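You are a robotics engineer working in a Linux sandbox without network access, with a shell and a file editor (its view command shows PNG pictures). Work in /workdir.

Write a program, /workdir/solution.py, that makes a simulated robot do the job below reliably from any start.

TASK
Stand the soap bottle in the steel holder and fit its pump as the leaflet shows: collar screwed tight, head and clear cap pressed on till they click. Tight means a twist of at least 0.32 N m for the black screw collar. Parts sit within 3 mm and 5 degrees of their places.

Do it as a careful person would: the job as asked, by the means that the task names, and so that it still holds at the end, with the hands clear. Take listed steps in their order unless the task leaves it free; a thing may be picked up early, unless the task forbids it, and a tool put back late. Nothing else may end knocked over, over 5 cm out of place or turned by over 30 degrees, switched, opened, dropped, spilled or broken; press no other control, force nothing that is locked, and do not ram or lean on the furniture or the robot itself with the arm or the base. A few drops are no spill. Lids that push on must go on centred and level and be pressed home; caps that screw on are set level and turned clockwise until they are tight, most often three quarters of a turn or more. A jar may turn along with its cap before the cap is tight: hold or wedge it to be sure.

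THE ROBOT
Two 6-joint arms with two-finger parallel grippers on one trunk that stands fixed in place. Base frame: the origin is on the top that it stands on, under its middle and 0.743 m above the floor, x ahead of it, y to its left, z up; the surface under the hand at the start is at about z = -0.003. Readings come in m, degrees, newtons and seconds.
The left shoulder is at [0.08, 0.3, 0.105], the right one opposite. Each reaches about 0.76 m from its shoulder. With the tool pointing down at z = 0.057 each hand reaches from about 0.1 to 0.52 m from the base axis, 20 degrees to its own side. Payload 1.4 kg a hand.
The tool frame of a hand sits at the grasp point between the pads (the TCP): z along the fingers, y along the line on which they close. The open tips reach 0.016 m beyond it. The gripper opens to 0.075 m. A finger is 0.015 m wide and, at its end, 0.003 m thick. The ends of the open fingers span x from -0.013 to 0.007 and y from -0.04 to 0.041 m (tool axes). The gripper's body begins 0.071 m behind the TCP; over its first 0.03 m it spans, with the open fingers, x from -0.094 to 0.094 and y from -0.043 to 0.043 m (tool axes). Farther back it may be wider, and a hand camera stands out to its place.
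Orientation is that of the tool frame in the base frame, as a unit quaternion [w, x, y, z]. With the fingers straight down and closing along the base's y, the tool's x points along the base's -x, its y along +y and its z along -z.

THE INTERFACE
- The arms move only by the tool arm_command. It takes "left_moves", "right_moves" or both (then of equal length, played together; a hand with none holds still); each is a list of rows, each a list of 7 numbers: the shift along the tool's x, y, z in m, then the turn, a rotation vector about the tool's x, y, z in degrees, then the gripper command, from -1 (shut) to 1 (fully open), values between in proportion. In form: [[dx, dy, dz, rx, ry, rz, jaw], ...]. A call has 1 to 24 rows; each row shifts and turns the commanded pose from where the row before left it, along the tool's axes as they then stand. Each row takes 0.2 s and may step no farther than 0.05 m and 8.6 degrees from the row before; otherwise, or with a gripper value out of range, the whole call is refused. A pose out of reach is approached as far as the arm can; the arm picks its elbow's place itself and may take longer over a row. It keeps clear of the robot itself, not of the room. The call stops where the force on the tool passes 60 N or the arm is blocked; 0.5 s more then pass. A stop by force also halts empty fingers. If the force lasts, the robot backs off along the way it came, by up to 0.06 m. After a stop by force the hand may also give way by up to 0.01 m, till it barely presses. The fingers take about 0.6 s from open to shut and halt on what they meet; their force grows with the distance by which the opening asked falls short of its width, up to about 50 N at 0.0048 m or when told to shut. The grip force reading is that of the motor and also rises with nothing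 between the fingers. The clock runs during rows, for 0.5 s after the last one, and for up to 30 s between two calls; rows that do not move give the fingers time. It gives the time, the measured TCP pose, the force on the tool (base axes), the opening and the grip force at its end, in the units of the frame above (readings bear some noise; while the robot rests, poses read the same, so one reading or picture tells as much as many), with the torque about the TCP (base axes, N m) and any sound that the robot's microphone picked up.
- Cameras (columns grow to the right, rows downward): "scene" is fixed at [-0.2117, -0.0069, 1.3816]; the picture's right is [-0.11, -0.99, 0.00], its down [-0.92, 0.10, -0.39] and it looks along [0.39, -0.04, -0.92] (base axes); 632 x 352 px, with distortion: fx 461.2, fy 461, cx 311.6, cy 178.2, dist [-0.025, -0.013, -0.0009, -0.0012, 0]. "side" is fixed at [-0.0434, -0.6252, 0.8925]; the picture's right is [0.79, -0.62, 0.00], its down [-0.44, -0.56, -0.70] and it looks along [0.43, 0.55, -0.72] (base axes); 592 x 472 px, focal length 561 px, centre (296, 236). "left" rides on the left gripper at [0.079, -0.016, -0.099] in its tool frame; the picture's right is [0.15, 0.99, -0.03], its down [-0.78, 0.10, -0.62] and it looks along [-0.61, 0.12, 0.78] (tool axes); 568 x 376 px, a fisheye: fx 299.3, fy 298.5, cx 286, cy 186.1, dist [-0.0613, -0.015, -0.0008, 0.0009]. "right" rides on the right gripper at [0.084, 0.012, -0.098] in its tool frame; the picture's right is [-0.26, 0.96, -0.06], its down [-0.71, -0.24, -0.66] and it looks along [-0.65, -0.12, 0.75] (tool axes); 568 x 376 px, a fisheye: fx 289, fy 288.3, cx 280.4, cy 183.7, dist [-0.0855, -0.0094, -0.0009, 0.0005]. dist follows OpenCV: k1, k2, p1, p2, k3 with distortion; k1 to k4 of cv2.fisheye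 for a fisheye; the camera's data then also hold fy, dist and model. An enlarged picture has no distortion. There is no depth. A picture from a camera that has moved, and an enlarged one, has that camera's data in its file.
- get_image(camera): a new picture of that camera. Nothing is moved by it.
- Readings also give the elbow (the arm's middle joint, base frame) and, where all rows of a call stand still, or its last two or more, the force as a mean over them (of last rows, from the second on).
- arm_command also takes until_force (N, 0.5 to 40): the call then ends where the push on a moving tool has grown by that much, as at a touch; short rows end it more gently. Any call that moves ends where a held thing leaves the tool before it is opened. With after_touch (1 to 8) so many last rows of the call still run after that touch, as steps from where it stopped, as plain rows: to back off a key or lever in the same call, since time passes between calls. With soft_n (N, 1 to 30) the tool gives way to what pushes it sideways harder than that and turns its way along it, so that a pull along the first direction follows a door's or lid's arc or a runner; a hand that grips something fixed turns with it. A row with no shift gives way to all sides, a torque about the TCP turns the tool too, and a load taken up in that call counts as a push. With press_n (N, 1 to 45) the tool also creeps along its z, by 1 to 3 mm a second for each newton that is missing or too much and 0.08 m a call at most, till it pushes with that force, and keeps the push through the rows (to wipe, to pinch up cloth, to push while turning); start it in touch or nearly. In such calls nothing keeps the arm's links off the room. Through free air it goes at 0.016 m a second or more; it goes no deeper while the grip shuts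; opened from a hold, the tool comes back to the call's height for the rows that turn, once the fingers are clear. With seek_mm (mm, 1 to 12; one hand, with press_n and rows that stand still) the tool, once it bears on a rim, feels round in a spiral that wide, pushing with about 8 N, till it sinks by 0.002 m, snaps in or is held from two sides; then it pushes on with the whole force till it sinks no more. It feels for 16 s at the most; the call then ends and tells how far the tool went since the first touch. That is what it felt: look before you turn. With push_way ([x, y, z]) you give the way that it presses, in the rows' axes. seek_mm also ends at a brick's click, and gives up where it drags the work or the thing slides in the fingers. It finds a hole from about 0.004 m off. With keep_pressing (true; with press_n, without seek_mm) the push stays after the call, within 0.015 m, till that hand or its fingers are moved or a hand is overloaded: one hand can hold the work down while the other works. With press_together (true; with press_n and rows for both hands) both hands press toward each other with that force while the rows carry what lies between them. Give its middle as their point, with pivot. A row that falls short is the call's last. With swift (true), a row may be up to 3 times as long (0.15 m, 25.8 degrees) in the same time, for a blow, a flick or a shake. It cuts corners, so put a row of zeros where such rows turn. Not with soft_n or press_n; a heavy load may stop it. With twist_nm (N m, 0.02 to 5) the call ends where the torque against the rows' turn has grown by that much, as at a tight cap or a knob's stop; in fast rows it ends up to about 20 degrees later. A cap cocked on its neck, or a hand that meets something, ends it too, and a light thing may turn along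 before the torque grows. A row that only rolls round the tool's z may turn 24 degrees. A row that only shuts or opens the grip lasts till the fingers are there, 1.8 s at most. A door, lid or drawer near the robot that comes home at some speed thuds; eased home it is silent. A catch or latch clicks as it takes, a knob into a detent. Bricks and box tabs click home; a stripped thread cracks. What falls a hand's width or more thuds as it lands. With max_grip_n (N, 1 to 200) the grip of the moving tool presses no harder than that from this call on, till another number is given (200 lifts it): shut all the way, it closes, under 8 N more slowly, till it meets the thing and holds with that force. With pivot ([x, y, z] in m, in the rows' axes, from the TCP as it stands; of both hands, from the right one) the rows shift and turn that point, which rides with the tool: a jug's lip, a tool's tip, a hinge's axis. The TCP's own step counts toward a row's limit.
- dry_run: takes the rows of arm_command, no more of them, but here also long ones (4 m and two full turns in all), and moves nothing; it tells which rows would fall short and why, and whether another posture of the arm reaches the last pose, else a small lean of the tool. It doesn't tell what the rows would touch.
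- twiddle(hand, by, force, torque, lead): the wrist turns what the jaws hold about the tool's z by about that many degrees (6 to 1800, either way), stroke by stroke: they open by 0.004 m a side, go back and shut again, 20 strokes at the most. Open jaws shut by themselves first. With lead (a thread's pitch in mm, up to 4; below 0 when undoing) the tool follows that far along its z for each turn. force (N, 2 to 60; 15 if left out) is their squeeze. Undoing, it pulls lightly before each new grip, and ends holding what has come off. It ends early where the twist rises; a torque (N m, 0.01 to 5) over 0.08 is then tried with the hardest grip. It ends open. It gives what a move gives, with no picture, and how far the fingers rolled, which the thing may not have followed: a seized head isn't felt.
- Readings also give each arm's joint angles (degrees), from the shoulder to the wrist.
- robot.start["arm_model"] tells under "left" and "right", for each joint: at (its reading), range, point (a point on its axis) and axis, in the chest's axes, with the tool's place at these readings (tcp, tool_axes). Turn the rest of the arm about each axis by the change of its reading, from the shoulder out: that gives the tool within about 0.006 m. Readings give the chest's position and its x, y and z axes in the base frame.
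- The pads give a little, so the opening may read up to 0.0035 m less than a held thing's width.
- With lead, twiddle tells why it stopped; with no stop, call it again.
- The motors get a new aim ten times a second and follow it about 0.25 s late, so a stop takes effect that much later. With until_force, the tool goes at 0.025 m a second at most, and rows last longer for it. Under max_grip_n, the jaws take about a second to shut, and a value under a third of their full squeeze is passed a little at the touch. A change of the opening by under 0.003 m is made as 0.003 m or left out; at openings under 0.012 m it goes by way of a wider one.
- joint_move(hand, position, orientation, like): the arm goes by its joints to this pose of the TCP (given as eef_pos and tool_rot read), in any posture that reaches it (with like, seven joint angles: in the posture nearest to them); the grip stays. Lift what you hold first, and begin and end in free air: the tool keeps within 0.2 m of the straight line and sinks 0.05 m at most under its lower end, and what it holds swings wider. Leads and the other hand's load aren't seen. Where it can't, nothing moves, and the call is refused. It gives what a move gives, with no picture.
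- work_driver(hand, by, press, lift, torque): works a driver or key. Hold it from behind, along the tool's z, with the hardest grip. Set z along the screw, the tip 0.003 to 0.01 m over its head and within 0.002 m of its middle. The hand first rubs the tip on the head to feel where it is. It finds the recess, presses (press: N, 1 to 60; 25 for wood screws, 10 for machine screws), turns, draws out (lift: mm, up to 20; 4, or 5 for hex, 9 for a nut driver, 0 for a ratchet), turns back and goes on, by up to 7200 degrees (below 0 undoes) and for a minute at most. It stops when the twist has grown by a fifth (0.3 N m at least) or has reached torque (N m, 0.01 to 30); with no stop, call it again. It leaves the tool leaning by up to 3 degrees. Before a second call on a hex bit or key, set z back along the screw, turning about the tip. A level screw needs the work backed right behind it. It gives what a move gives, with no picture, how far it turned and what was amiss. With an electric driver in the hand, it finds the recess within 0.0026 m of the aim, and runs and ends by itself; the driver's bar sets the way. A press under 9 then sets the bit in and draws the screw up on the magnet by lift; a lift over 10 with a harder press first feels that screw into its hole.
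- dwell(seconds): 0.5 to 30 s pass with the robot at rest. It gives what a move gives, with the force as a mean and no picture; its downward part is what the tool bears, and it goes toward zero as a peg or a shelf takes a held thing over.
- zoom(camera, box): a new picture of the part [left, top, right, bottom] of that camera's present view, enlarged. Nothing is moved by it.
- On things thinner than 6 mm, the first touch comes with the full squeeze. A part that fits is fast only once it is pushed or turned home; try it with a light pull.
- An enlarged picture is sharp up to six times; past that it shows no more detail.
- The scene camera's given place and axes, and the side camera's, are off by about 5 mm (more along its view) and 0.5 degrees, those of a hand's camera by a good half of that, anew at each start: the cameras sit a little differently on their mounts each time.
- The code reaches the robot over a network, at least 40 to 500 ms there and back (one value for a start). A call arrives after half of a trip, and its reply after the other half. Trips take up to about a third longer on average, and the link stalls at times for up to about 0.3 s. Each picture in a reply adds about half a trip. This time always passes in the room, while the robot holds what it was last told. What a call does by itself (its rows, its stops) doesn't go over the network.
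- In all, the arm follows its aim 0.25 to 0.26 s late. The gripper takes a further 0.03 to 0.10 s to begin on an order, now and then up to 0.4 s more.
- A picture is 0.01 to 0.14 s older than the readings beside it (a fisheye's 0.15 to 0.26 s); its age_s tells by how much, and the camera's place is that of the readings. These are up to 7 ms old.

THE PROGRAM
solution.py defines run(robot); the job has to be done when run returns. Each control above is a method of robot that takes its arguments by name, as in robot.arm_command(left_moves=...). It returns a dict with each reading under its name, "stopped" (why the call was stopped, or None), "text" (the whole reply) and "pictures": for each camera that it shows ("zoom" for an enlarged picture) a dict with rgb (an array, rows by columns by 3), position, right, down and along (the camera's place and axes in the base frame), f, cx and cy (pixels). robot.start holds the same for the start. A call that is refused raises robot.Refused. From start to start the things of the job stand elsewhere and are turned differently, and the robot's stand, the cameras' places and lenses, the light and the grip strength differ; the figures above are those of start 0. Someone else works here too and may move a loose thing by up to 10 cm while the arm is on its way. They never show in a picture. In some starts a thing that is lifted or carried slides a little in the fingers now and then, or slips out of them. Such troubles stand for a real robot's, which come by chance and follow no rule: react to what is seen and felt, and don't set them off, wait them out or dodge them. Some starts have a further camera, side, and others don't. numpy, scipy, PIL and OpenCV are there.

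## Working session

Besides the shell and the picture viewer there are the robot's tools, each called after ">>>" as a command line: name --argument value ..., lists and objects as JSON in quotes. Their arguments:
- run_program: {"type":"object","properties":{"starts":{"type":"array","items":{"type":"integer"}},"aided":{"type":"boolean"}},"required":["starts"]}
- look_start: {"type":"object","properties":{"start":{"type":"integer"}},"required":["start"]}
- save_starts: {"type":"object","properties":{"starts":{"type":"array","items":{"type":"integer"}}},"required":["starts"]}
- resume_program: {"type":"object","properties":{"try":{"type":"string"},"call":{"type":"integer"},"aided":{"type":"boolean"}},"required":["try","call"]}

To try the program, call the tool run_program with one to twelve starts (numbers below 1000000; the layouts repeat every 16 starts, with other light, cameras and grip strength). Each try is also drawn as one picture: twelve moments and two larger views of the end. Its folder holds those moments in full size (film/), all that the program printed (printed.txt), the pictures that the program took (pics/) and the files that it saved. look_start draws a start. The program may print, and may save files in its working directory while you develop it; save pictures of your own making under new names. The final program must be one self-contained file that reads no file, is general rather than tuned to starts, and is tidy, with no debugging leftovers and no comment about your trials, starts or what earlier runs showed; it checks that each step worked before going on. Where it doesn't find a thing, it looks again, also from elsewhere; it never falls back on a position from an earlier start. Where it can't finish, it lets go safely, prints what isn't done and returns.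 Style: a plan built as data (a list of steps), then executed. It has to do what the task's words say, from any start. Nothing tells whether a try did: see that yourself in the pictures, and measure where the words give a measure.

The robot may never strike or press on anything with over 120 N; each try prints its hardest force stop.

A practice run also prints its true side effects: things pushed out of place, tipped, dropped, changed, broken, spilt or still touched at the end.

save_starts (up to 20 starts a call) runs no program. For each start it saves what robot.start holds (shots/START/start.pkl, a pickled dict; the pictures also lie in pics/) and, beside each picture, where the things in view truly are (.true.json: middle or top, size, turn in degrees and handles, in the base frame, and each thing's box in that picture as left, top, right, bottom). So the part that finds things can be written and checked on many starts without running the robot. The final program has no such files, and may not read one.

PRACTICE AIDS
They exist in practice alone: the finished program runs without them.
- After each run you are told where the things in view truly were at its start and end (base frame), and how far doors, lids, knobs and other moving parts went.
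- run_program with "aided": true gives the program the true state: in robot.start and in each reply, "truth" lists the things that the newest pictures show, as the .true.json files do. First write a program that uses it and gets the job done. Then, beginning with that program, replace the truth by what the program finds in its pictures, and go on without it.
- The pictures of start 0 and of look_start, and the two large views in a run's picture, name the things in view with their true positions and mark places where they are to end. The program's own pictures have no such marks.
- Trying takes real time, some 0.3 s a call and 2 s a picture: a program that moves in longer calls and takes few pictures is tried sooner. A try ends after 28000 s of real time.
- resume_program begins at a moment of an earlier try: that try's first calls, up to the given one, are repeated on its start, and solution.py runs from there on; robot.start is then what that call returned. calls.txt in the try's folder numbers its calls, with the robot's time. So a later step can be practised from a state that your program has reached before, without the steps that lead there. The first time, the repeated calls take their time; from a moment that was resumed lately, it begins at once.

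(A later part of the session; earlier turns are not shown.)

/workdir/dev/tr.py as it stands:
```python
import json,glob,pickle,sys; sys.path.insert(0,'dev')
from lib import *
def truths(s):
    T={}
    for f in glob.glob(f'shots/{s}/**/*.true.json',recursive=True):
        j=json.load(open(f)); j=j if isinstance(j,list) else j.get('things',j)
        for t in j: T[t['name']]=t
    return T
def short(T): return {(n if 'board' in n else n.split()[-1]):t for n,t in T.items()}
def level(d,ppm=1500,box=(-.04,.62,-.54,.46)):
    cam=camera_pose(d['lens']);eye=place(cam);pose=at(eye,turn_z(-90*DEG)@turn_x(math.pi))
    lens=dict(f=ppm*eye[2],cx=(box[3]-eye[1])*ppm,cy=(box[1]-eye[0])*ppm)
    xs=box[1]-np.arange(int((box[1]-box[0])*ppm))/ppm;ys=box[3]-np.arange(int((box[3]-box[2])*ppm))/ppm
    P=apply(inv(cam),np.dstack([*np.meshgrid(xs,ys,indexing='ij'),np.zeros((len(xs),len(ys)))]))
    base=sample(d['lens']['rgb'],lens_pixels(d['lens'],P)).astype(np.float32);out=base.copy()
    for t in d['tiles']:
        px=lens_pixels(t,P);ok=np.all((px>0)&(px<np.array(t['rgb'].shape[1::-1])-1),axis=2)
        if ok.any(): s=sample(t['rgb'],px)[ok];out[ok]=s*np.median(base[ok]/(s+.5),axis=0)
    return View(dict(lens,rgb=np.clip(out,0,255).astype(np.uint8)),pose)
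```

```bash
cd /workdir; cat dev/truth.txt | head -80; ls runs | tail -20; ls runs/028*
```

```text
start 0 ['scene', 'right', 'left', 'side'] [-0.2117 -0.0069  1.3816] (352, 632, 3) (376, 568, 3) [0.3986, 0.2996, 0.1172] [0.3979, -0.295, 0.1202]
    black screw collar [0.41, -0.272, 0.018] [0.039, 0.039, 0.027] 59.0 0 [0.005, 0.031] {}
    bottle board [0.326, 0.21, 0.053] [0.148, 0.178, 0.112] -85.0 0 [-0.003, 0.109] {}
    cap board [0.349, -0.264, 0.001] [0.143, 0.172, 0.008] -57.0 0 [-0.003, 0.005] {}
    clear cap [0.459, -0.188, 0.016] [0.039, 0.039, 0.051] 15.0 90 [-0.011, 0.043] {}
    foaming pump [0.367, 0.249, 0.079] [0.03, 0.03, 0.141] -65.0 0 [0.009, 0.15] {}
    hand soap bottle [0.352, 0.167, 0.059] [0.045, 0.045, 0.109] 123.0 0 [0.005, 0.113] {}
    pump leaflet [0.588, -0.317, 0.132] [0.428, 0.196, 0.27] -84.0 0 [-0.003, 0.267] {}
    steel holder [0.275, -0.044, 0.013] [0.109, 0.109, 0.033] 173.0 0 [-0.003, 0.03] {}
    white pump head [0.319, -0.281, 0.016] [0.021, 0.025, 0.022] -8.0 0 [0.005, 0.026] {}
start 1 ['scene', 'right', 'left', 'side'] [0.1805 0.0277 1.1535] (352, 632, 3) (376, 568, 3) [0.3947, 0.2949, 0.1175] [0.3969, -0.2946, 0.1223]
    black screw collar [0.387, -0.196, 0.02] [0.037, 0.037, 0.026] 173.0 0 [0.007, 0.033] {}
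    bottle board [0.37, 0.152, 0.054] [0.144, 0.173, 0.109] -92.0 0 [-0.001, 0.108] {}
    cap board [0.339, -0.243, 0.003] [0.148, 0.178, 0.008] -95.0 0 [-0.001, 0.007] {}
    clear cap [0.258, -0.29, 0.026] [0.037, 0.037, 0.05] 170.0 90 [0.007, 0.045] {}
    foaming pump [0.414, 0.184, 0.08] [0.029, 0.029, 0.137] 6.0 0 [0.011, 0.148] {}
    hand soap bottle [0.396, 0.092, 0.06] [0.044, 0.044, 0.106] -167.0 0 [0.007, 0.113] {}
    pump leaflet [0.55, -0.424, 0.126] [0.401, 0.184, 0.253] -87.0 0 [-0.001, 0.253] {}
    steel holder [0.336, -0.064, 0.015] [0.106, 0.106, 0.032] -175.0 0 [-0.001, 0.031] {}
    white pump head [0.217, -0.164, 0.01] [0.02, 0.025, 0.021] -117.0 0 [-0.001, 0.02] {}
start 2 ['scene', 'right', 'left', 'side'] [-0.1976 -0.1151  1.3696] (352, 632, 3) (376, 568, 3) [0.3957, 0.2949, 0.1155] [0.3981, -0.2939, 0.1204]
    black screw collar [0.237, -0.155, 0.007] [0.036, 0.036, 0.025] -178.0 14 [-0.011, 0.026] {}
    bottle board [0.369, 0.145, 0.044] [0.14, 0.167, 0.105] -100.0 0 [-0.009, 0.096] {}
    cap board [0.293, -0.261, -0.005] [0.15, 0.176, 0.007] -121.0 0 [-0.009, -0.002] {}
    clear cap [0.185, -0.198, 0.009] [0.036, 0.036, 0.048] 76.0 90 [-0.011, 0.029] {}
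    foaming pump [0.416, 0.17, 0.069] [0.028, 0.028, 0.133] -89.0 0 [0.002, 0.135] {}
    hand soap bottle [0.336, 0.203, 0.05] [0.043, 0.043, 0.102] 54.0 0 [-0.002, 0.101] {}
    pump leaflet [0.563, -0.413, 0.114] [0.389, 0.178, 0.246] -98.0 0 [-0.009, 0.237] {}
    steel holder [0.351, -0.006, 0.006] [0.102, 0.102, 0.031] -74.0 0 [-0.009, 0.022] {}
    white pump head [0.324, -0.214, 0.009] [0.02, 0.024, 0.02] 141.0 0 [-0.002, 0.019] {}
start 3 ['scene', 'right', 'left', 'side'] [-0.1633  0.1737  1.3125] (352, 632, 3) (376, 568, 3) [0.3983, 0.2946, 0.1186] [0.3992, -0.2943, 0.1208]
    black screw collar [0.324, -0.324, 0.014] [0.037, 0.037, 0.026] -112.0 0 [0.001, 0.027] {}
    bottle board [0.336, 0.181, 0.048] [0.143, 0.172, 0.108] -89.0 0 [-0.006, 0.102] {}
    cap board [0.31, -0.314, -0.002] [0.139, 0.17, 0.008] -89.0 0 [-0.006, 0.001] {}
    clear cap [0.188, -0.305, 0.012] [0.037, 0.037, 0.05] 0.0 90 [-0.006, 0.031] {}
    foaming pump [0.379, 0.215, 0.074] [0.029, 0.029, 0.137] -2.0 0 [0.005, 0.142] {}
    hand soap bottle [0.398, 0.126, 0.054] [0.044, 0.044, 0.105] -74.0 0 [0.001, 0.107] {}
    pump leaflet [0.533, -0.291, 0.135] [0.447, 0.205, 0.282] -95.0 0 [-0.006, 0.276] {}
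    steel holder [0.347, -0.025, 0.01] [0.105, 0.105, 0.032] -172.0 0 [-0.006, 0.025] {}
    white pump head [0.385, -0.228, 0.004] [0.02, 0.025, 0.021] 2.0 90 [-0.008, 0.016] {}
start 4 ['scene', 'right', 'left', 'side'] [0.2943 0.1093 1.0819] (352, 632, 3) (376, 568, 3) [0.3993, 0.2947, 0.1129] [0.3976, -0.2949, 0.12]
    black screw collar [0.253, -0.311, 0.012] [0.037, 0.037, 0.026] -106.0 0 [-0.001, 0.025] {}
    bottle board [0.259, 0.093, 0.045] [0.143, 0.172, 0.108] -68.0 0 [-0.009, 0.099] {}
    cap board [0.282, -0.344, -0.005] [0.146, 0.17, 0.008] -91.0 0 [-0.009, -0.001] {}
    clear cap [0.34, -0.309, 0.018] [0.037, 0.037, 0.05] 85.0 90 [-0.001, 0.036] {}
    foaming pump [0.287, 0.14, 0.071] [0.029, 0.029, 0.137] 82.0 0 [0.003, 0.14] {}
    hand soap bottle [0.34, 0.076, 0.052] [0.044, 0.044, 0.105] -168.0 0 [-0.001, 0.104] {}
    pump leaflet [0.507, -0.356, 0.128] [0.432, 0.198, 0.273] -91.0 0 [-0.009, 0.264] {}
    steel holder [0.254, -0.098, 0.007] [0.105, 0.105, 0.032] -3.0 0 [-0.009, 0.023] {}
    white pump head [0.283, -0.347, 0.01] [0.02, 0.025, 0.021] 135.0 0 [-0.001, 0.02] {}
start 5 ['scene', 'right', 'left', 'side'] [-0.2548  0.0378  1.3863] (352, 632, 3) (376, 568, 3) [0.3964, 0.2944, 0.1254] [0.3959, -0.2947, 0.1299]
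    black screw collar [0.221, -0.213, 0.015] [0.038, 0.038, 0.026] -38.0 0 [0.002, 0.028] {}
    bottle board [0.325, 0.178, 0.049] [0.146, 0.176, 0.11] -93.0 0 [-0.006, 0.104] {}
    cap board [0.271, -0.274, -0.002] [0.144, 0.166, 0.008] -100.0 0 [-0.006, 0.002] {}
    clear cap [0.317, -0.22, 0.021] [0.038, 0.038, 0.051] -17.0 90 [0.002, 0.04] {}
    foaming pump [0.371, 0.209, 0.075] [0.029, 0.029, 0.14] -115.0 0 [0.005, 0.145] {}
    hand soap bottle [0.317, 0.114, 0.055] [0.045, 0.045, 0.107] 4.0 0 [0.001, 0.109] {}
    pump leaflet [0.509, -0.394, 0.131] [0.435, 0.2, 0.275] -82.0 0 [-0.006, 0.269] {}
    steel holder [0.269, -0.022, 0.01] [0.107, 0.107, 0.032] -45.0 0 [-0.006, 0.026] {}
    white pump head [0.294, -0.299, 0.012] [0.02, 0.025, 0.021] 9.0 0 [0.002, 0.023] {}
start 6 ['scene', 'right', 'left', 'side'] [0.0471 0.1486 1.0665] (352, 632, 3) (376, 568, 3) [0.3992, 0.294, 0.1129] [0.3975, -0.2946, 0.1203]
    black screw collar [0.223, -0.276, 0.021] [0.039, 0.039, 0.027] 145.0 0 [0.007, 0.034] {}
    bottle board [0.337, 0.135, 0.055] [0.148, 0.178, 0.112] -99.0 0 [0.0, 0.111] {}
    cap board [0.256, -0.321, 0.003] [0.149, 0.172, 0.008] -79.0 0 [0.0, 0.007] {}
    clear cap [0.303, -0.338, 0.026] [0.039, 0.039, 0.051] 80.0 90 [0.007, 0.046] {}
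    foaming pump [0.387, 0.162, 0.082] [0.03, 0.03, 0.142] -25.0 0 [0.011, 0.153] {}
    hand soap bottle [0.318, 0.104, 0.062] [0.046, 0.046, 0.109] -115.0 0 [0.007, 0.116] {}
    pump leaflet [0.546, -0.339, 0.14] [0.445, 0.204, 0.281] -91.0 0 [0.0, 0.281] {}
    steel holder [0.319, -0.071, 0.016] [0.109, 0.109, 0.033] 158.0 0 [0.0, 0.032] {}
    white pump head [0.265, -0.331, 0.018] [0.021, 0.025, 0.022] -179.0 0 [0.007, 0.029] {}
start 7 ['scene', 'right', 'left', 'side'] [ 0.1372 -0.0305  1.0924] (352, 632, 3) (376, 568, 3) [0.3976, 0.2939, 0.1151] [0.3976, -0.2939, 0.12]
    black screw collar [0.34, -0.281, 0.018] [0.036, 0.036, 0.025] 177.0 0 [0.006, 0.031] {}
    bottle board [0.317, 0.141, 0.05] [0.139, 0.167, 0.105] -77.0 0 [-0.002, 0.102] {}
    cap board [0.318, -0.336, 0.002] [0.147, 0.173, 0.008] -84.0 0 [-0.002, 0.006] {}
    clear cap [0.249, -0.304, 0.024] [0.036, 0.036, 0.048] -20.0 90 [0.006, 0.042] {}
    foaming pump [0.351, 0.181, 0.075] [0.028, 0.028, 0.132] -14.0 0 [0.009, 0.141] {}
    hand soap bottle [0.356, 0.115, 0.056] [0.043, 0.043, 0.102] 127.0 0 [0.005, 0.107] {}
    pump leaflet [0.556, -0.378, 0.123] [0.397, 0.182, 0.251] -86.0 0 [-0.002, 0.249] {}
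    steel holder [0.361, -0.139, 0.013] [0.102, 0.102, 0.031] 38.0 0 [-0.002, 0.028] {}
    white pump head [0.428, -0.333, 0.008] [0.019, 0.024, 0.02] -151.0 0 [-0.002, 0.018] {}
025_start13
025_start14
025_start15
025_start8
025_start9
026_start10
027_start16
027_start30
028_start17
028_start18
028_start19
028_start20
028_start21
028_start22
028_start23
028_start24
028_start25
028_start29
028_start31
028_start46
runs/028_start17:
cal0.jpg
cal1.jpg
cal10.jpg
cal11.jpg
cal12.jpg
cal13.jpg
cal2.jpg
cal3.jpg
cal4.jpg
cal5.jpg
cal6.jpg
cal7.jpg
cal8.jpg
cal9.jpg
calls.txt
data.pkl
film
film.png
log.txt
pics
printed.txt
solution.py

runs/028_start18:
cal0.jpg
cal1.jpg
cal10.jpg
cal11.jpg
cal12.jpg
cal13.jpg
cal2.jpg
cal3.jpg
cal4.jpg
cal5.jpg
cal6.jpg
cal7.jpg
cal8.jpg
cal9.jpg
calls.txt
data.pkl
film
film.png
log.txt
pics
printed.txt
solution.py

runs/028_start19:
cal0.jpg
cal1.jpg
cal10.jpg
cal11.jpg
cal12.jpg
cal13.jpg
cal2.jpg
cal3.jpg
cal4.jpg
cal5.jpg
cal6.jpg
cal7.jpg
cal8.jpg
cal9.jpg
calls.txt
data.pkl
film
film.png
log.txt
pics
printed.txt
solution.py

runs/028_start20:
cal0.jpg
cal1.jpg
cal10.jpg
cal11.jpg
cal12.jpg
cal13.jpg
cal2.jpg
cal3.jpg
cal4.jpg
cal5.jpg
cal6.jpg
cal7.jpg
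cal8.jpg
cal9.jpg
calls.txt
data.pkl
film
film.png
log.txt
pics
printed.txt
solution.py

runs/028_start21:
cal0.jpg
cal1.jpg
cal10.jpg
cal11.jpg
cal12.jpg
cal13.jpg
cal2.jpg
cal3.jpg
cal4.jpg
cal5.jpg
cal6.jpg
cal7.jpg
cal8.jpg
cal9.jpg
calls.txt
data.pkl
film
film.png
log.txt
pics
printed.txt
solution.py

runs/028_start22:
cal0.jpg
cal1.jpg
cal10.jpg
cal11.jpg
cal12.jpg
cal13.jpg
cal2.jpg
cal3.jpg
cal4.jpg
cal5.jpg
cal6.jpg
cal7.jpg
cal8.jpg
cal9.jpg
calls.txt
data.pkl
film
film.png
log.txt
pics
printed.txt
solution.py

runs/028_start23:
cal0.jpg
cal1.jpg
cal10.jpg
cal11.jpg
cal12.jpg
cal13.jpg
cal2.jpg
cal3.jpg
cal4.jpg
cal5.jpg
cal6.jpg
cal7.jpg
cal8.jpg
cal9.jpg
calls.txt
data.pkl
film
film.png
log.txt
pics
printed.txt
solution.py

runs/028_start24:
cal0.jpg
cal1.jpg
cal10.jpg
cal11.jpg
cal12.jpg
cal13.jpg
cal2.jpg
cal3.jpg
cal4.jpg
cal5.jpg
cal6.jpg
cal7.jpg
cal8.jpg
cal9.jpg
calls.txt
data.pkl
film
film.png
log.txt
pics
printed.txt
solution.py

runs/028_start25:
cal0.jpg
cal1.jpg
cal10.jpg
cal11.jpg
cal12.jpg
cal2.jpg
cal3.jpg
cal4.jpg
cal5.jpg
cal6.jpg
cal7.jpg
cal8.jpg
cal9.jpg
calls.txt
data.pkl
film
film.png
log.txt
pics
printed.txt
solution.py

runs/028_start29:
cal0.jpg
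cal1.jpg
cal10.jpg
cal11.jpg
cal12.jpg
cal13.jpg
cal2.jpg
cal3.jpg
cal4.jpg
cal5.jpg
cal6.jpg
cal7.jpg
cal8.jpg
cal9.jpg
calls.txt
data.pkl
film
film.png
log.txt
pics
printed.txt
solution.py

runs/028_start31:
cal0.jpg
cal1.jpg
cal10.jpg
cal11.jpg
cal12.jpg
cal13.jpg
cal2.jpg
cal3.jpg
cal4.jpg
cal5.jpg
cal6.jpg
cal7.jpg
cal8.jpg
cal9.jpg
calls.txt
data.pkl
film
film.png
log.txt
pics
printed.txt
solution.py

runs/028_start46:
cal0.jpg
cal1.jpg
cal10.jpg
cal11.jpg
cal12.jpg
cal2.jpg
cal3.jpg
cal4.jpg
cal5.jpg
cal6.jpg
cal7.jpg
cal8.jpg
cal9.jpg
calls.txt
data.pkl
film
film.png
log.txt
pics
printed.txt
solution.py
```

```bash
cd /workdir; for r in 017 018 019 020; do echo == $r; grep -v "^    lag" runs/${r}_*/log.txt | cut -c1-190 | tail -32; done; cat dev/x9.py dev/x10.py
```

```text
== 017
r-22 lag -0.37 Tz -0.07 [-0.2  0.5  0. ] -29.0 [-167.0, -138.0, 133.0, -79.0] 
r-24 lag -1.04 Tz -0.07 [1.4 4.5 0.9] -29.0 [-166.0, -137.0, 133.0, -78.0] 
r-26 lag -1.29 Tz -0.10 [1.8 3.2 1.9] -29.0 [-164.0, -135.0, 133.0, -76.0] 
r-28 lag -2.57 Tz -0.35 [0.7 4.  1. ] -29.0 [-164.0, -135.0, 133.0, -76.0] 
r-30 lag -3.92 Tz -0.56 [2.2 6.7 3.1] -28.0 [-163.0, -135.0, 133.0, -76.0] 
r-32 lag -5.07 Tz -0.68 [2.7 5.1 1.3] -28.0 [-163.0, -135.0, 133.0, -75.0] 
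r-34 lag -5.39 Tz -0.81 [3.6 4.6 1.3] -28.0 [-162.0, -134.0, 133.0, -75.0] 
r-36 lag -5.07 Tz -0.75 [ 1.3  3.2 -0.2] -27.0 [-161.0, -134.0, 133.0, -75.0] 
r-38 lag -4.79 Tz -0.68 [2.3 5.  1.7] -27.0 [-161.0, -134.0, 133.0, -75.0] 
r-40 lag -4.77 Tz -0.67 [2.4 5.2 2.2] -26.0 [-160.0, -134.0, 133.0, -75.0] 
r-42 lag -4.32 Tz -0.59 [3.4 4.6 0.6] -26.0 [-160.0, -134.0, 133.0, -75.0] 
r-44 lag -4.01 Tz -0.52 [ 1.5  2.9 -0.7] -25.0 [-159.0, -134.0, 133.0, -75.0] 
r-46 lag -3.70 Tz -0.52 [2.3 5.1 1.8] -25.0 [-159.0, -134.0, 133.0, -75.0] 
r-48 lag -4.11 Tz -0.54 [2.2 5.3 1.6] -24.0 [-158.0, -134.0, 133.0, -74.0] 
r-44 lag -0.66 Tz -0.08 [0.8 0.5 0.4] -24.0 [-158.0, -134.0, 133.0, -74.0] 
r-42 lag 0.38 Tz 0.06 [-0.3 -1.   0.7] -24.0 [-159.0, -135.0, 133.0, -75.0] 
r-40 lag 0.43 Tz 0.06 [0.4 0.4 0. ] -24.0 [-161.0, -137.0, 133.0, -77.0] 
r-38 lag 0.73 Tz 0.07 [-1.5 -3.3  0. ] -24.0 [-162.0, -138.0, 133.0, -79.0] 
r-36 lag 1.96 Tz 0.25 [-2.2 -5.1  0. ] -24.0 [-163.0, -139.0, 133.0, -79.0] 
r-34 lag 3.44 Tz 0.47 [-2.3 -4.9  0.1] -24.0 [-163.0, -139.0, 133.0, -79.0] 
r-32 lag 4.88 Tz 0.71 [-1.  -3.9 -0.8] -25.0 [-164.0, -139.0, 133.0, -79.0] 
r-30 lag 5.39 Tz 0.82 [-2.4 -4.8  0.5] -25.0 [-165.0, -140.0, 133.0, -80.0] 
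r-28 lag 5.62 Tz 0.84 [-1.7 -4.9 -0.1] -25.0 [-166.0, -141.0, 132.0, -81.0] 
r-26 lag 5.86 Tz 0.84 [-2.2 -6.2 -0.1] -25.0 [-167.0, -142.0, 131.0, -82.0] 
r-24 lag 6.03 Tz 0.88 [-3.  -4.8 -0.3] -26.0 [-169.0, -143.0, 130.0, -83.0] 
r-26 lag 3.94 Tz 0.59 [-2.7 -4.4 -0.4] -26.0 [-169.0, -143.0, 130.0, -83.0] 
r-24 lag 5.11 Tz 0.82 [-2.1 -5.4  0.3] -27.0 [-170.0, -143.0, 129.0, -84.0] 
r-22 lag 5.52 Tz 0.90 [-1.1 -2.9 -0.8] -27.0 [-171.0, -144.0, 128.0, -85.0] 
r-20 lag 5.78 Tz 0.91 [-1.8 -3.5  0.4] -27.0 [-172.0, -145.0, 127.0, -86.0] 
r-18 lag 5.94 Tz 0.91 [-1.7 -2.2  0.2] -28.0 [-174.0, -146.0, 126.0, -87.0] 
 447.8 [249.69 -20.15 114.97] F [-1.7 -2.2  0.2] T [-0.12  0.08  0.91] op 35.9 55.1 
[-174.0, -146.0, 126.0, -87.0]
== 018
  TRUTH head [0.249, -0.017, 0.155] -50.0 1 [0.144, 0.166]
  TRUTH pump [0.25, -0.016, 0.078] -78.0 0 [0.009, 0.146]
f5 407.0 [248.63 -19.82 166.45] F [0.5 1.8 4. ] T [0.01 0.02 0.05] op 18.9 55.1 
  TRUTH head [0.249, -0.018, 0.155] -50.0 1 [0.144, 0.166]
  TRUTH pump [0.25, -0.016, 0.078] -78.0 0 [0.009, 0.146]
f10 408.4 [247.83 -19.63 164.69] F [-0.5 -2.3  4.7] T [ 0.05 -0.02  0.  ] op 18.9 54.9 
  TRUTH head [0.249, -0.018, 0.154] -50.0 1 [0.143, 0.165]
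  TRUTH pump [0.25, -0.016, 0.077] -78.0 0 [0.009, 0.146]
f15 409.7 [248.07 -20.45 162.94] F [-0.6  0.4 10.7] T [0.05 0.01 0.02] op 18.9 54.9 
  TRUTH head [0.249, -0.018, 0.153] -50.0 1 [0.142, 0.164]
  TRUTH pump [0.25, -0.016, 0.077] -78.0 0 [0.009, 0.146]
f20 411.0 [246.83 -20.97 159.47] F [ 1.2 -0.2 14. ] T [0.03 0.   0.05] op 18.9 54.4 
  TRUTH head [0.249, -0.018, 0.15] -50.0 2 [0.139, 0.161]
  TRUTH pump [0.25, -0.016, 0.077] -78.0 0 [0.009, 0.146]
f25 412.4 [245.89 -21.77 157.64] F [ 0.   1.8 19.1] T [-0.02  0.    0.02] op 18.9 55.1 
  TRUTH head [0.249, -0.018, 0.15] -50.0 2 [0.139, 0.161]
  TRUTH pump [0.25, -0.016, 0.077] -78.0 0 [0.009, 0.146]
f30 413.7 [245.34 -22.31 153.46] F [ 0.5  0.1 20.5] T [ 0.07 -0.11 -0.02] op 18.9 54.6 
  TRUTH head [0.249, -0.018, 0.15] -50.0 2 [0.139, 0.161]
  TRUTH pump [0.25, -0.016, 0.077] -78.0 0 [0.009, 0.146]
f35 415.0 [244.63 -22.41 152.21] F [ 1.1  1.  25.4] T [ 0.05 -0.05  0.01] op 18.9 55.3 
  TRUTH head [0.249, -0.018, 0.149] -50.0 2 [0.138, 0.16]
  TRUTH pump [0.25, -0.016, 0.077] -78.0 0 [0.009, 0.146]
f40 416.4 [243.92 -22.41 150.75] F [ 1.6  0.3 29. ] T [ 0.03 -0.02  0.06] op 18.9 54.5 
  TRUTH head [0.248, -0.018, 0.149] -50.0 2 [0.138, 0.16]
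  TRUTH pump [0.25, -0.017, 0.077] -78.0 0 [0.009, 0.146]
f45 417.7 [243.47 -22.66 145.48] F [ 1.5  3.1 34.9] T [ 0.17 -0.15  0.02] op 18.9 55.0 ['heard: snap']
  TRUTH head [0.248, -0.018, 0.144] -50.0 1 [0.134, 0.155]
  TRUTH pump [0.25, -0.017, 0.077] -78.0 0 [0.009, 0.145]
open 420.5 [248.32 -19.96 155.79] F [-0.9  0.1  0.1] T [ 0.04 -0.08 -0.04] op 49.7 0.0 
  TRUTH head [0.248, -0.018, 0.145] -50.0 1 [0.134, 0.156]
  TRUTH pump [0.25, -0.017, 0.078] -78.0 0 [0.009, 0.146]
== 019
  duo rel [ 0.73  1.68 48.85] [0.87 0.36] target [252.38 -18.45 107.25] scores [0.57 0.7  0.61 0.5  0.51 0.59 0.65 0.  ]
miss [-0.91 -2.05 -6.54]
 401.3 [248.82 -20.75 170.32] F [-1.8 -3.1 -5. ] T [ 0.07 -0.08 -0.02] op 18.9 54.7 
  duo rel [ 0.92 -1.01 41.12] [ 0.1  -0.48] target [251.12 -17.99 108.31] scores [0.59 0.76 0.63 0.56 0.54 0.65 0.67 0.  ]
miss [-1.13  0.68  1.16]
 409.4 [247.86 -20.19 172.37] F [ 0.9  0.6 -0.3] T [-0.03  0.04  0.01] op 18.9 55.1 
  duo rel [-0.05 -0.58 43.8 ] [ 0.58 -0.17] target [250.97 -17.64 107.84] scores [0.61 0.74 0.62 0.58 0.51 0.64 0.67 0.  ]
miss [-0.13  0.24 -1.5 ]
 415.9 [247.68 -19.81 170.78] F [-0.4 -1.9 -2.4] T [-0.01  0.02  0.06] op 18.9 54.8 
  duo rel [-0.33 -0.44 42.38] [ 0.39 -0.32] target [251.12 -17.53 107.73] scores [0.63 0.77 0.61 0.59 0.48 0.65 0.67 0.  ]
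miss [ 0.14  0.11 -0.08]
J2+0.8 417.2 [247.68 -19.71 170.48] F [-0.6 -2.9 -3.1] T [-0.01  0.    0.04] op 18.9 54.8 
  duo rel [-0.41 -0.39 42.38] [ 0.37 -0.26] target [251.34 -17.47 107.31] scores [0.63 0.77 0.62 0.59 0.49 0.66 0.67 0.  ]
J2+1.2 418.5 [247.67 -19.72 169.8 ] F [-0.2  0.6  0. ] T [-0.04  0.01  0.02] op 18.9 54.9 
  duo rel [-0.31 -0.23 41.64] [ 0.28 -0.14] target [251.03 -17.65 107.35] scores [0.62 0.78 0.61 0.6  0.51 0.66 0.66 0.  ]
J2+1.6 419.9 [247.77 -19.52 169.69] F [-1.9 -2.5 -0.7] T [-0.04 -0.06  0.02] op 18.9 55.4 
  duo rel [-0.23 -0.1  41.64] [ 0.35 -0.15] target [250.94 -17.58 107.37] scores [0.62 0.78 0.62 0.6  0.51 0.66 0.67 0.  ]
J2+2 421.1 [247.86 -19.17 166.65] F [-1.  -3.3 -1. ] T [ 0.06  0.06 -0.01] op 18.9 54.8 
  duo rel [-0.02  0.   38.85] [-0.12  0.03] target [250.83 -17.63 107.09] scores [0.6  0.78 0.61 0.61 0.52 0.67 0.67 0.  ]
J2+2.4 422.4 [247.87 -18.88 166.47] F [-1.1 -3.8  0. ] T [0.02 0.01 0.04] op 18.9 54.8 
  duo rel [-0.01 -0.01 38.84] [-0.27  0.01] target [250.75 -17.4  106.92] scores [0.6  0.79 0.61 0.59 0.52 0.66 0.67 0.  ]
J2+2.8 423.7 [247.87 -18.88 166.37] F [-2.5 -3.7  0.9] T [-0.02  0.08  0.01] op 18.9 54.7 
  duo rel [-0.02 -0.02 38.84] [-0.26 -0.  ] target [250.74 -17.4  106.83] scores [0.61 0.79 0.62 0.6  0.51 0.66 0.67 0.  ]
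open 425.8 [248.92 -19.8  167.27] F [1.  1.9 0.4] T [-0.01  0.    0.01] op 39.7 0.0 
  duo rel [-0.68 -0.47 39.63] [-0.43 -0.25] target [251.93 -18.28 107.38] scores [0.06 0.68 0.63 0.53 0.16 0.63 0.68 0.  ]
  TRUTH head [0.195, 0.029, 0.002] -11.0 90 [-0.013, 0.018]
  TRUTH pump [0.25, -0.017, 0.078] -80.0 0 [0.009, 0.146]
== 020
  duo rel [ 0.73  1.69 48.85] [0.86 0.37] target [252.38 -18.45 107.25] scores [0.57 0.69 0.61 0.51 0.51 0.6  0.65 0.  ]
miss [-0.91 -2.06 -6.54]
 403.5 [248.53 -20.83 171.19] F [3.5 5.5 2.9] T [-0.03  0.    0.04] op 18.9 55.1 
  duo rel [ 1.04 -1.2  42.55] [ 0.38 -0.44] target [250.67 -17.69 107.79] scores [0.61 0.74 0.61 0.61 0.5  0.65 0.67 0.  ]
miss [-1.24  0.87 -0.26]
 411.5 [247.96 -20.01 171.18] F [1.8 3.5 2.3] T [-0.02 -0.02 -0.01] op 18.9 55.2 
  duo rel [-0.03 -0.27 42.8 ] [ 0.46 -0.29] target [251.05 -17.86 107.61] scores [0.61 0.76 0.62 0.58 0.48 0.66 0.67 0.  ]
miss [-0.16 -0.06 -0.51]
  duo rel [ 0.01 -0.04 39.14] [-0.15  0.08] target [251.04 -18.07 107.01] scores [0.61 0.78 0.6  0.62 0.54 0.61 0.67 0.  ]
f8 415.1 [248.19 -20.28 165.48] F [1.1 3.  7.2] T [-0.09  0.04  0.  ] op 18.9 55.3 
  duo rel [-0.02 -0.05 38.29] [-0.21  0.19] target [250.89 -18.59 106.47] scores [0.62 0.79 0.61 0.61 0.52 0.61 0.67 0.  ]
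f13 416.8 [247.58 -20.19 163.82] F [ 0.7  2.5 10.4] T [-0.02 -0.02  0.03] op 18.9 55.2 
  duo rel [ 0.02 -0.07 37.27] [-0.44  0.21] target [250.19 -18.63 105.81] scores [0.63 0.8  0.6  0.58 0.53 0.64 0.68 0.  ]
f18 418.6 [246.77 -20.48 162.55] F [ 0.1  0.5 13.9] T [-0.06 -0.04  0.07] op 18.9 55.2 
  duo rel [ 0.04 -0.11 36.65] [-0.66  0.29] target [249.3  -18.89 105.05] scores [0.62 0.8  0.6  0.58 0.52 0.63 0.68 0.  ]
f23 420.3 [246.21 -21.32 158.68] F [-0.6 -2.  15.6] T [ 0.03 -0.08 -0.01] op 18.9 54.8 
  duo rel [ 0.1  -0.06 33.96] [-1.19  0.72] target [248.51 -20.   103.81] scores [0.62 0.78 0.59 0.51 0.55 0.62 0.67 0.  ]
f28 422.0 [245.28 -21.82 156.36] F [-0.2 -1.8 20.9] T [-0.02 -0.08  0.01] op 18.9 54.9 
  duo rel [-0.29 -0.23 32.28] [-1.55  1.02] target [247.53 -20.57 103.32] scores [0.64 0.27 0.39 0.31 0.34 0.63 0.67 0.  ]
f33 423.7 [244.95 -21.86 152.57] F [ 0.   0.5 23.5] T [ 0.06 -0.07  0.02] op 18.9 55.3 
  duo rel [-0.72 -0.45 28.5 ] [-2.05  1.9 ] target [247.04 -20.94 103.51] scores [0.67 0.33 0.33 0.16 0.17 0.63 0.67 0.  ]
f38 425.4 [244.44 -21.96 151.39] F [ 2.   2.  29.7] T [ 0.02 -0.04 -0.02] op 18.9 54.3 
  duo rel [-0.91 -0.61 28.02] [-2.07  2.2 ] target [246.43 -21.03 103.01] scores [0.68 0.32 0.32 0.2  0.14 0.63 0.67 0.  ]
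f43 427.1 [244.6  -22.47 150.42] F [-0.7  0.3 29.9] T [ 0.06 -0.11  0.01] op 18.9 55.2 
  duo rel [-0.78 -0.56 27.34] [-2.28  2.5 ] target [246.26 -21.75 102.77] scores [0.67 0.3  0.32 0.15 0.13 0.63 0.67 0.  ]
f48 428.8 [243.87 -22.61 145.14] F [ 0.4  0.3 33.7] T [ 0.18 -0.21  0.02] op 18.9 54.9 ['heard: snap']
  duo rel [-0.37 -0.29 22.72] [-2.28  2.11] target [245.33 -22.08 102.89] scores [0.66 0.41 0.33 0.07 0.14 0.46 0.68 0.  ]
{'stopped': None, 'clock': 428.8, 'chest position': [-0.0002, -0.0, 0.105], 'chest axes': [[1.0, 0.0, 0.0003], [0.0, 1.0, 0.0], [-0.0003, 0.0, 1.0]], 'heard': 'snap', 'pictures': {}}
open 432.4 [249.1  -20.62 156.25] F [-0.1  0.8 -1.2] T [ 0.03 -0.04 -0.06] op 39.7 0.1 
  duo rel [ 4.15  1.59 34.58] [-0.66 -0.37] target [246.18 -21.54 102.56] scores [0.69 0.15 0.3  0.19 0.13 0.56 0.67 0.  ]
  TRUTH head [0.248, -0.018, 0.145] -51.0 1 [0.134, 0.156]
  TRUTH pump [0.25, -0.017, 0.078] -80.0 0 [0.009, 0.146]
def run(robot):
    A=arms10(robot);L,R=A['left'],A['right'];R.width=0
    P,hold=load('P2','hhold');st=[('pump',P),('collar',P@shift(0,0,-.013)),('bottle',at(place(P)-[0,0,.105],turn_z(-139*DEG)))];X=place(P)+[0,0,.032]
    R.grip(0,200)
    for i in range(6):
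        hold,st,rel=duo(R,L,'head',hold,st,X,.04)
        q=R.needed(goal(R,hold,st[0][1],.0395));q[1]-=.5*DEG;G=R.chain.tool(q+R.offset)
        miss=place(G@hold)-place(R.tool@hold);log('miss',miss*1000)
        if norm(miss[:2])<.4*MM and abs(miss[2])<1.5*MM: break
        if i==0: R.line(G,.003)
        R.settle(G,place(hold),within=.3*MM);brief(R)
    a0=R.aim.copy();a0[1]=R.q[1]
    R.play([a0+[0,d*DEG,0,0,0,0] for d in (.6,1,1.4,1.8,2.2)],free=False);hold,st,rel=duo(R,L,'head',hold,st,X,.04)
    q0=R.q
    for f in range(8,66,5):
        R.play([q0+ff(R,q0,place(R.tool@hold),[0,0,-x]) for x in (f-2.5,f,f,f)],free=False);brief(R,'f%d'%f);t=R.reply['text'];hold,st,rel=duo(R,L,'head',hold,st,X,.04)
        if 'heard' in t: log({k:v for k,v in R.reply.items() if not k.startswith(('right','left','truth','text'))});break
    R.play([q0+(R.aim-q0)*x for x in (.8,.6,.4,.2,.1)],free=False);R.play([R.q]);R.grip(.04);brief(R,'open');hold,st,rel=duo(R,L,'head',hold,st,X,.04);tr(robot,'head','pump')
    save(st=st,hhold2=hold);up(R,.04)
def run(robot):
    A=arms10(robot);L,R=A['left'],A['right'];R.width=.07
    P=shift(.251,-.018,.107);st=[('collar',P@shift(0,0,-.013)),('pump',P),('head',at(place(P)+[0,0,.028],turn_z(-140*DEG))),('bottle',at(place(P)-[0,0,.105],turn_z(-139*DEG)))]
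    K=at([.217,-.268,.016],turn_z(288*DEG)@turn_y(90*DEG))@shift(0,0,-.025);mid=apply(K,[0,0,.025])
    park(R,14);G=hand_pose(apply(K,[0,0,.034])+[0,0,.007],-72*DEG,-15*DEG);hold=inv(G)@K
    go(R,shift(0,0,.05)@G);K=see(R,'cap',K,.025,.045);G=K@inv(hold);R.line(shift(0,0,.03)@G);R.line(G,.005);K=see(R,'cap',K,.025,.04,doubt=.004);G=K@inv(hold);R.settle(G,within=.001,tries=4)
    for w in (.042,.0385,.035): R.grip(w);brief(R,'w%g'%w)
    hold=inv(R.tool)@K;R.line(shift(0,0,.1)@G,.006);brief(R,'lifted');hold=inv(R.tool)@see(R,'cap',R.tool@hold,.025,.04,doubt=.004,tilt=3)
    park(R,20);G=hand_pose([0,0,0],55*DEG,75*DEG);G=shift(*(place(P)+[0,0,.068]-place(G@hold)))@G;go(R,shift(0,0,.03)@G);R.line(G);brief(R);tr(robot,'cap')
    for z in (.068,.068,.045,.030,.028,.028):
        hold,st,rel=duo(R,L,'cap',hold,st,place(P)+[0,0,.02+z/2],.04+z/2);tr(robot,'cap')
        G=goal(R,hold,st[0][1],z);R.line(G,.003);R.settle(G,place(hold),within=.4*MM);brief(R)
    X=place(P)+[0,0,.03];hold,st,rel=duo(R,L,'cap',hold,st,X,.05)
    save(st3=st,khold=hold);log('MARK',R.reply['clock'])
    for z in (.024,.021,.018,.015,.012):
        R.play([R.aim+R.needed(goal(R,hold,st[0][1],z))-R.needed(goal(R,hold,st[0][1],z+.003))]*2,free=False);brief(R,'z%g'%z);hold,st,rel=duo(R,L,'cap',hold,st,X,.05);tr(robot,'cap')
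    R.play([R.q]);R.grip(.042);R.grip(.06);brief(R,'open');hold,st,rel=duo(R,L,'cap',hold,st,X,.05);tr(robot,'cap')
```

```bash
cd /workdir
python3 - <<'EOF'
import sys; sys.path.insert(0,'dev')
from tr import *
for s in range(16):
    T=short(truths(s));o=[]
    for n in ('holder','bottle','pump','collar','head','cap'):
        t=T[n];c=t['centre'];b=np.array([.06,.3 if n in('bottle','pump') else -.3])
        o.append('%s(%.2f,%.2f r%.2f y%d%s)'%(n[:3],c[0],c[1],norm(c[:2]-b),t['yaw'],' t%d'%t['tilt'] if t['tilt']>1 else ''))
    print(s,*o)
EOF
cat runs/028_start24/log.txt | cut -c1-250; tail -3 runs/028_start24/calls.txt | cut -c1-200; cat runs/028_start24/printed.txt | head
```

```text
0 hol(0.28,-0.04 r0.33 y173) bot(0.35,0.17 r0.32 y123) pum(0.37,0.25 r0.31 y-65) col(0.41,-0.27 r0.35 y59) hea(0.32,-0.28 r0.26 y-8) cap(0.46,-0.19 r0.41 y15 t90)
1 hol(0.34,-0.06 r0.36 y-175) bot(0.40,0.09 r0.40 y-167) pum(0.41,0.18 r0.37 y6) col(0.39,-0.20 r0.34 y173) hea(0.22,-0.16 r0.21 y-117) cap(0.26,-0.29 r0.20 y170 t90)
2 hol(0.35,-0.01 r0.41 y-74) bot(0.34,0.20 r0.29 y54) pum(0.42,0.17 r0.38 y-89) col(0.24,-0.15 r0.23 y-178 t14) hea(0.32,-0.21 r0.28 y141) cap(0.18,-0.20 r0.16 y76 t90)
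3 hol(0.35,-0.03 r0.40 y-172) bot(0.40,0.13 r0.38 y-74) pum(0.38,0.21 r0.33 y-2) col(0.32,-0.32 r0.27 y-112) hea(0.39,-0.23 r0.33 y2 t90) cap(0.19,-0.30 r0.13 y0 t90)
4 hol(0.25,-0.10 r0.28 y-3) bot(0.34,0.08 r0.36 y-168) pum(0.29,0.14 r0.28 y82) col(0.25,-0.31 r0.19 y-106) hea(0.28,-0.35 r0.23 y135) cap(0.34,-0.31 r0.28 y85 t90)
5 hol(0.27,-0.02 r0.35 y-45) bot(0.32,0.11 r0.32 y4) pum(0.37,0.21 r0.32 y-115) col(0.22,-0.21 r0.18 y-38) hea(0.29,-0.30 r0.23 y9) cap(0.32,-0.22 r0.27 y-17 t90)
6 hol(0.32,-0.07 r0.35 y158) bot(0.32,0.10 r0.32 y-115) pum(0.39,0.16 r0.35 y-25) col(0.22,-0.28 r0.16 y145) hea(0.27,-0.33 r0.21 y-179) cap(0.30,-0.34 r0.25 y80 t90)
7 hol(0.36,-0.14 r0.34 y38) bot(0.36,0.12 r0.35 y127) pum(0.35,0.18 r0.31 y-14) col(0.34,-0.28 r0.28 y177) hea(0.43,-0.33 r0.37 y-151) cap(0.25,-0.30 r0.19 y-20 t90)
8 hol(0.26,-0.04 r0.33 y123) bot(0.25,0.17 r0.23 y-15) pum(0.30,0.22 r0.26 y29) col(0.31,-0.26 r0.25 y169) hea(0.15,-0.24 r0.11 y-84 t71) cap(0.26,-0.23 r0.21 y63 t90)
9 hol(0.29,-0.13 r0.29 y142) bot(0.22,0.04 r0.31 y-141) pum(0.33,0.07 r0.35 y89) col(0.17,-0.28 r0.12 y-109) hea(0.24,-0.34 r0.18 y-2) cap(0.31,-0.39 r0.27 y96 t90)
10 hol(0.26,-0.02 r0.34 y171) bot(0.36,0.14 r0.34 y-110) pum(0.35,0.20 r0.30 y-2) col(0.33,-0.28 r0.27 y64) hea(0.27,-0.17 r0.24 y-69) cap(0.22,-0.26 r0.17 y108 t90)
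11 hol(0.34,-0.09 r0.35 y167) bot(0.34,0.07 r0.36 y-57) pum(0.43,0.14 r0.40 y174) col(0.24,-0.38 r0.20 y-121) hea(0.41,-0.27 r0.36 y-167) cap(0.37,-0.35 r0.31 y16 t90)
12 hol(0.32,0.05 r0.44 y-9) bot(0.28,0.15 r0.27 y38) pum(0.34,0.28 r0.28 y55) col(0.34,-0.23 r0.29 y-164) hea(0.29,-0.08 r0.32 y-144) cap(0.38,-0.16 r0.35 y-17 t90)
13 hol(0.27,0.00 r0.37 y-128) bot(0.27,0.29 r0.21 y135) pum(0.32,0.28 r0.26 y116) col(0.27,-0.08 r0.30 y178) hea(0.19,-0.21 r0.16 y90) cap(0.39,-0.20 r0.34 y-1 t90)
14 hol(0.35,-0.03 r0.39 y23) bot(0.02,0.11 r0.19 y11 t12) pum(0.16,0.19 r0.15 y-112) col(0.40,-0.16 r0.37 y-104) hea(0.43,-0.22 r0.38 y2) cap(0.45,-0.13 r0.42 y133 t90)
15 hol(0.26,-0.11 r0.27 y40) bot(0.35,0.04 r0.39 y-57) pum(0.35,0.14 r0.34 y85) col(0.23,-0.37 r0.18 y-147) hea(0.36,-0.33 r0.31 y-60) cap(0.28,-0.34 r0.23 y117 t90)
survey leaflet[8 4 9] t0/0 0.70| holder[10  6  8] t0/0 0.40| rack[ 7  0 10] t0/0 0.84| board[5 7 8] t0/0 0.89| bottle[9 3 4] t0/0 0.60| pump[ 7  0 10] t0/0 1.00| collar[8 5 2] t0/0 0.67| head[10  7  6] t93/71 0.53| cap[8 5 1] t90/90 0.53| 21.43401616
first [0.47 0.29 0.42 0.56 0.69 0.61 0.52 0.66 0.51 0.42 0.48 0.51 0.43 0.49] bundle 0.72 [0.71 0.7  0.78 0.63 0.84 0.75 0.81 0.51 0.67 0.69 0.57 0.77 0.76 0.7  0.76] table -8.5/-9 scale 0.981/0.980 25.888521396999998
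left [-2.33  0.07 -0.49 -2.51  2.36 -1.81] mount [0.85 0.89 0.88] [0.04 0.04 0.08]
right [-2.37  0.77 -0.22  1.55  0.6  -0.61] mount [0.87 0.88 0.88] [0.02 0.01 0.03]
resid [1.66 1.17 0.79 1.88 1.78 0.71 1.28 1.91 2.51 1.33 2.98 1.3  0.77 1.66] [0.31 0.28 0.13 0.02 0.14 0.2  0.1  0.24 0.35 0.16 0.23 0.43 0.15 0.19]
calib leaflet[  4 -10   2] t0/0| holder[ 3 -6  0] t0/0| rack[ 7 -7  1] t0/0| board[-3 -6  0] t0/0| bottle[ 7 -5  1] t0/0| pump[ 9 -7  1] t0/0| collar[-3 -8  1] t0/0| head[-2 -4  2] t93/71| cap[-2 -7  1] t90/90|
bottle 0 drift 0.74 [ 1.56 -0.93  0.8 ] [-0.23 -0.18  0.38] q [-31. -29.  28.  79.  -6.  18.]
collar 0 drift 0.76 [1.55 0.4  2.42] [ 0.09 -0.06 -0.12] q [ 12. -16.  37.  52.   3. -14.]
no view head
no view head
cap -45 drift 0.55 [ 1.34 -0.47  1.43] [ 0.12 -0.16 -0.26] q [ 51.   6.  24.  73. -27.  32.]
cap 45 drift 0.73 [3.1  0.99 2.28] [-0.05 -0.61 -0.1 ] q [-11.  16.  19.  81.  35. -43.]
77 131.5 s zoom
78 131.8 s get_image
79 132.1 s zoom
```

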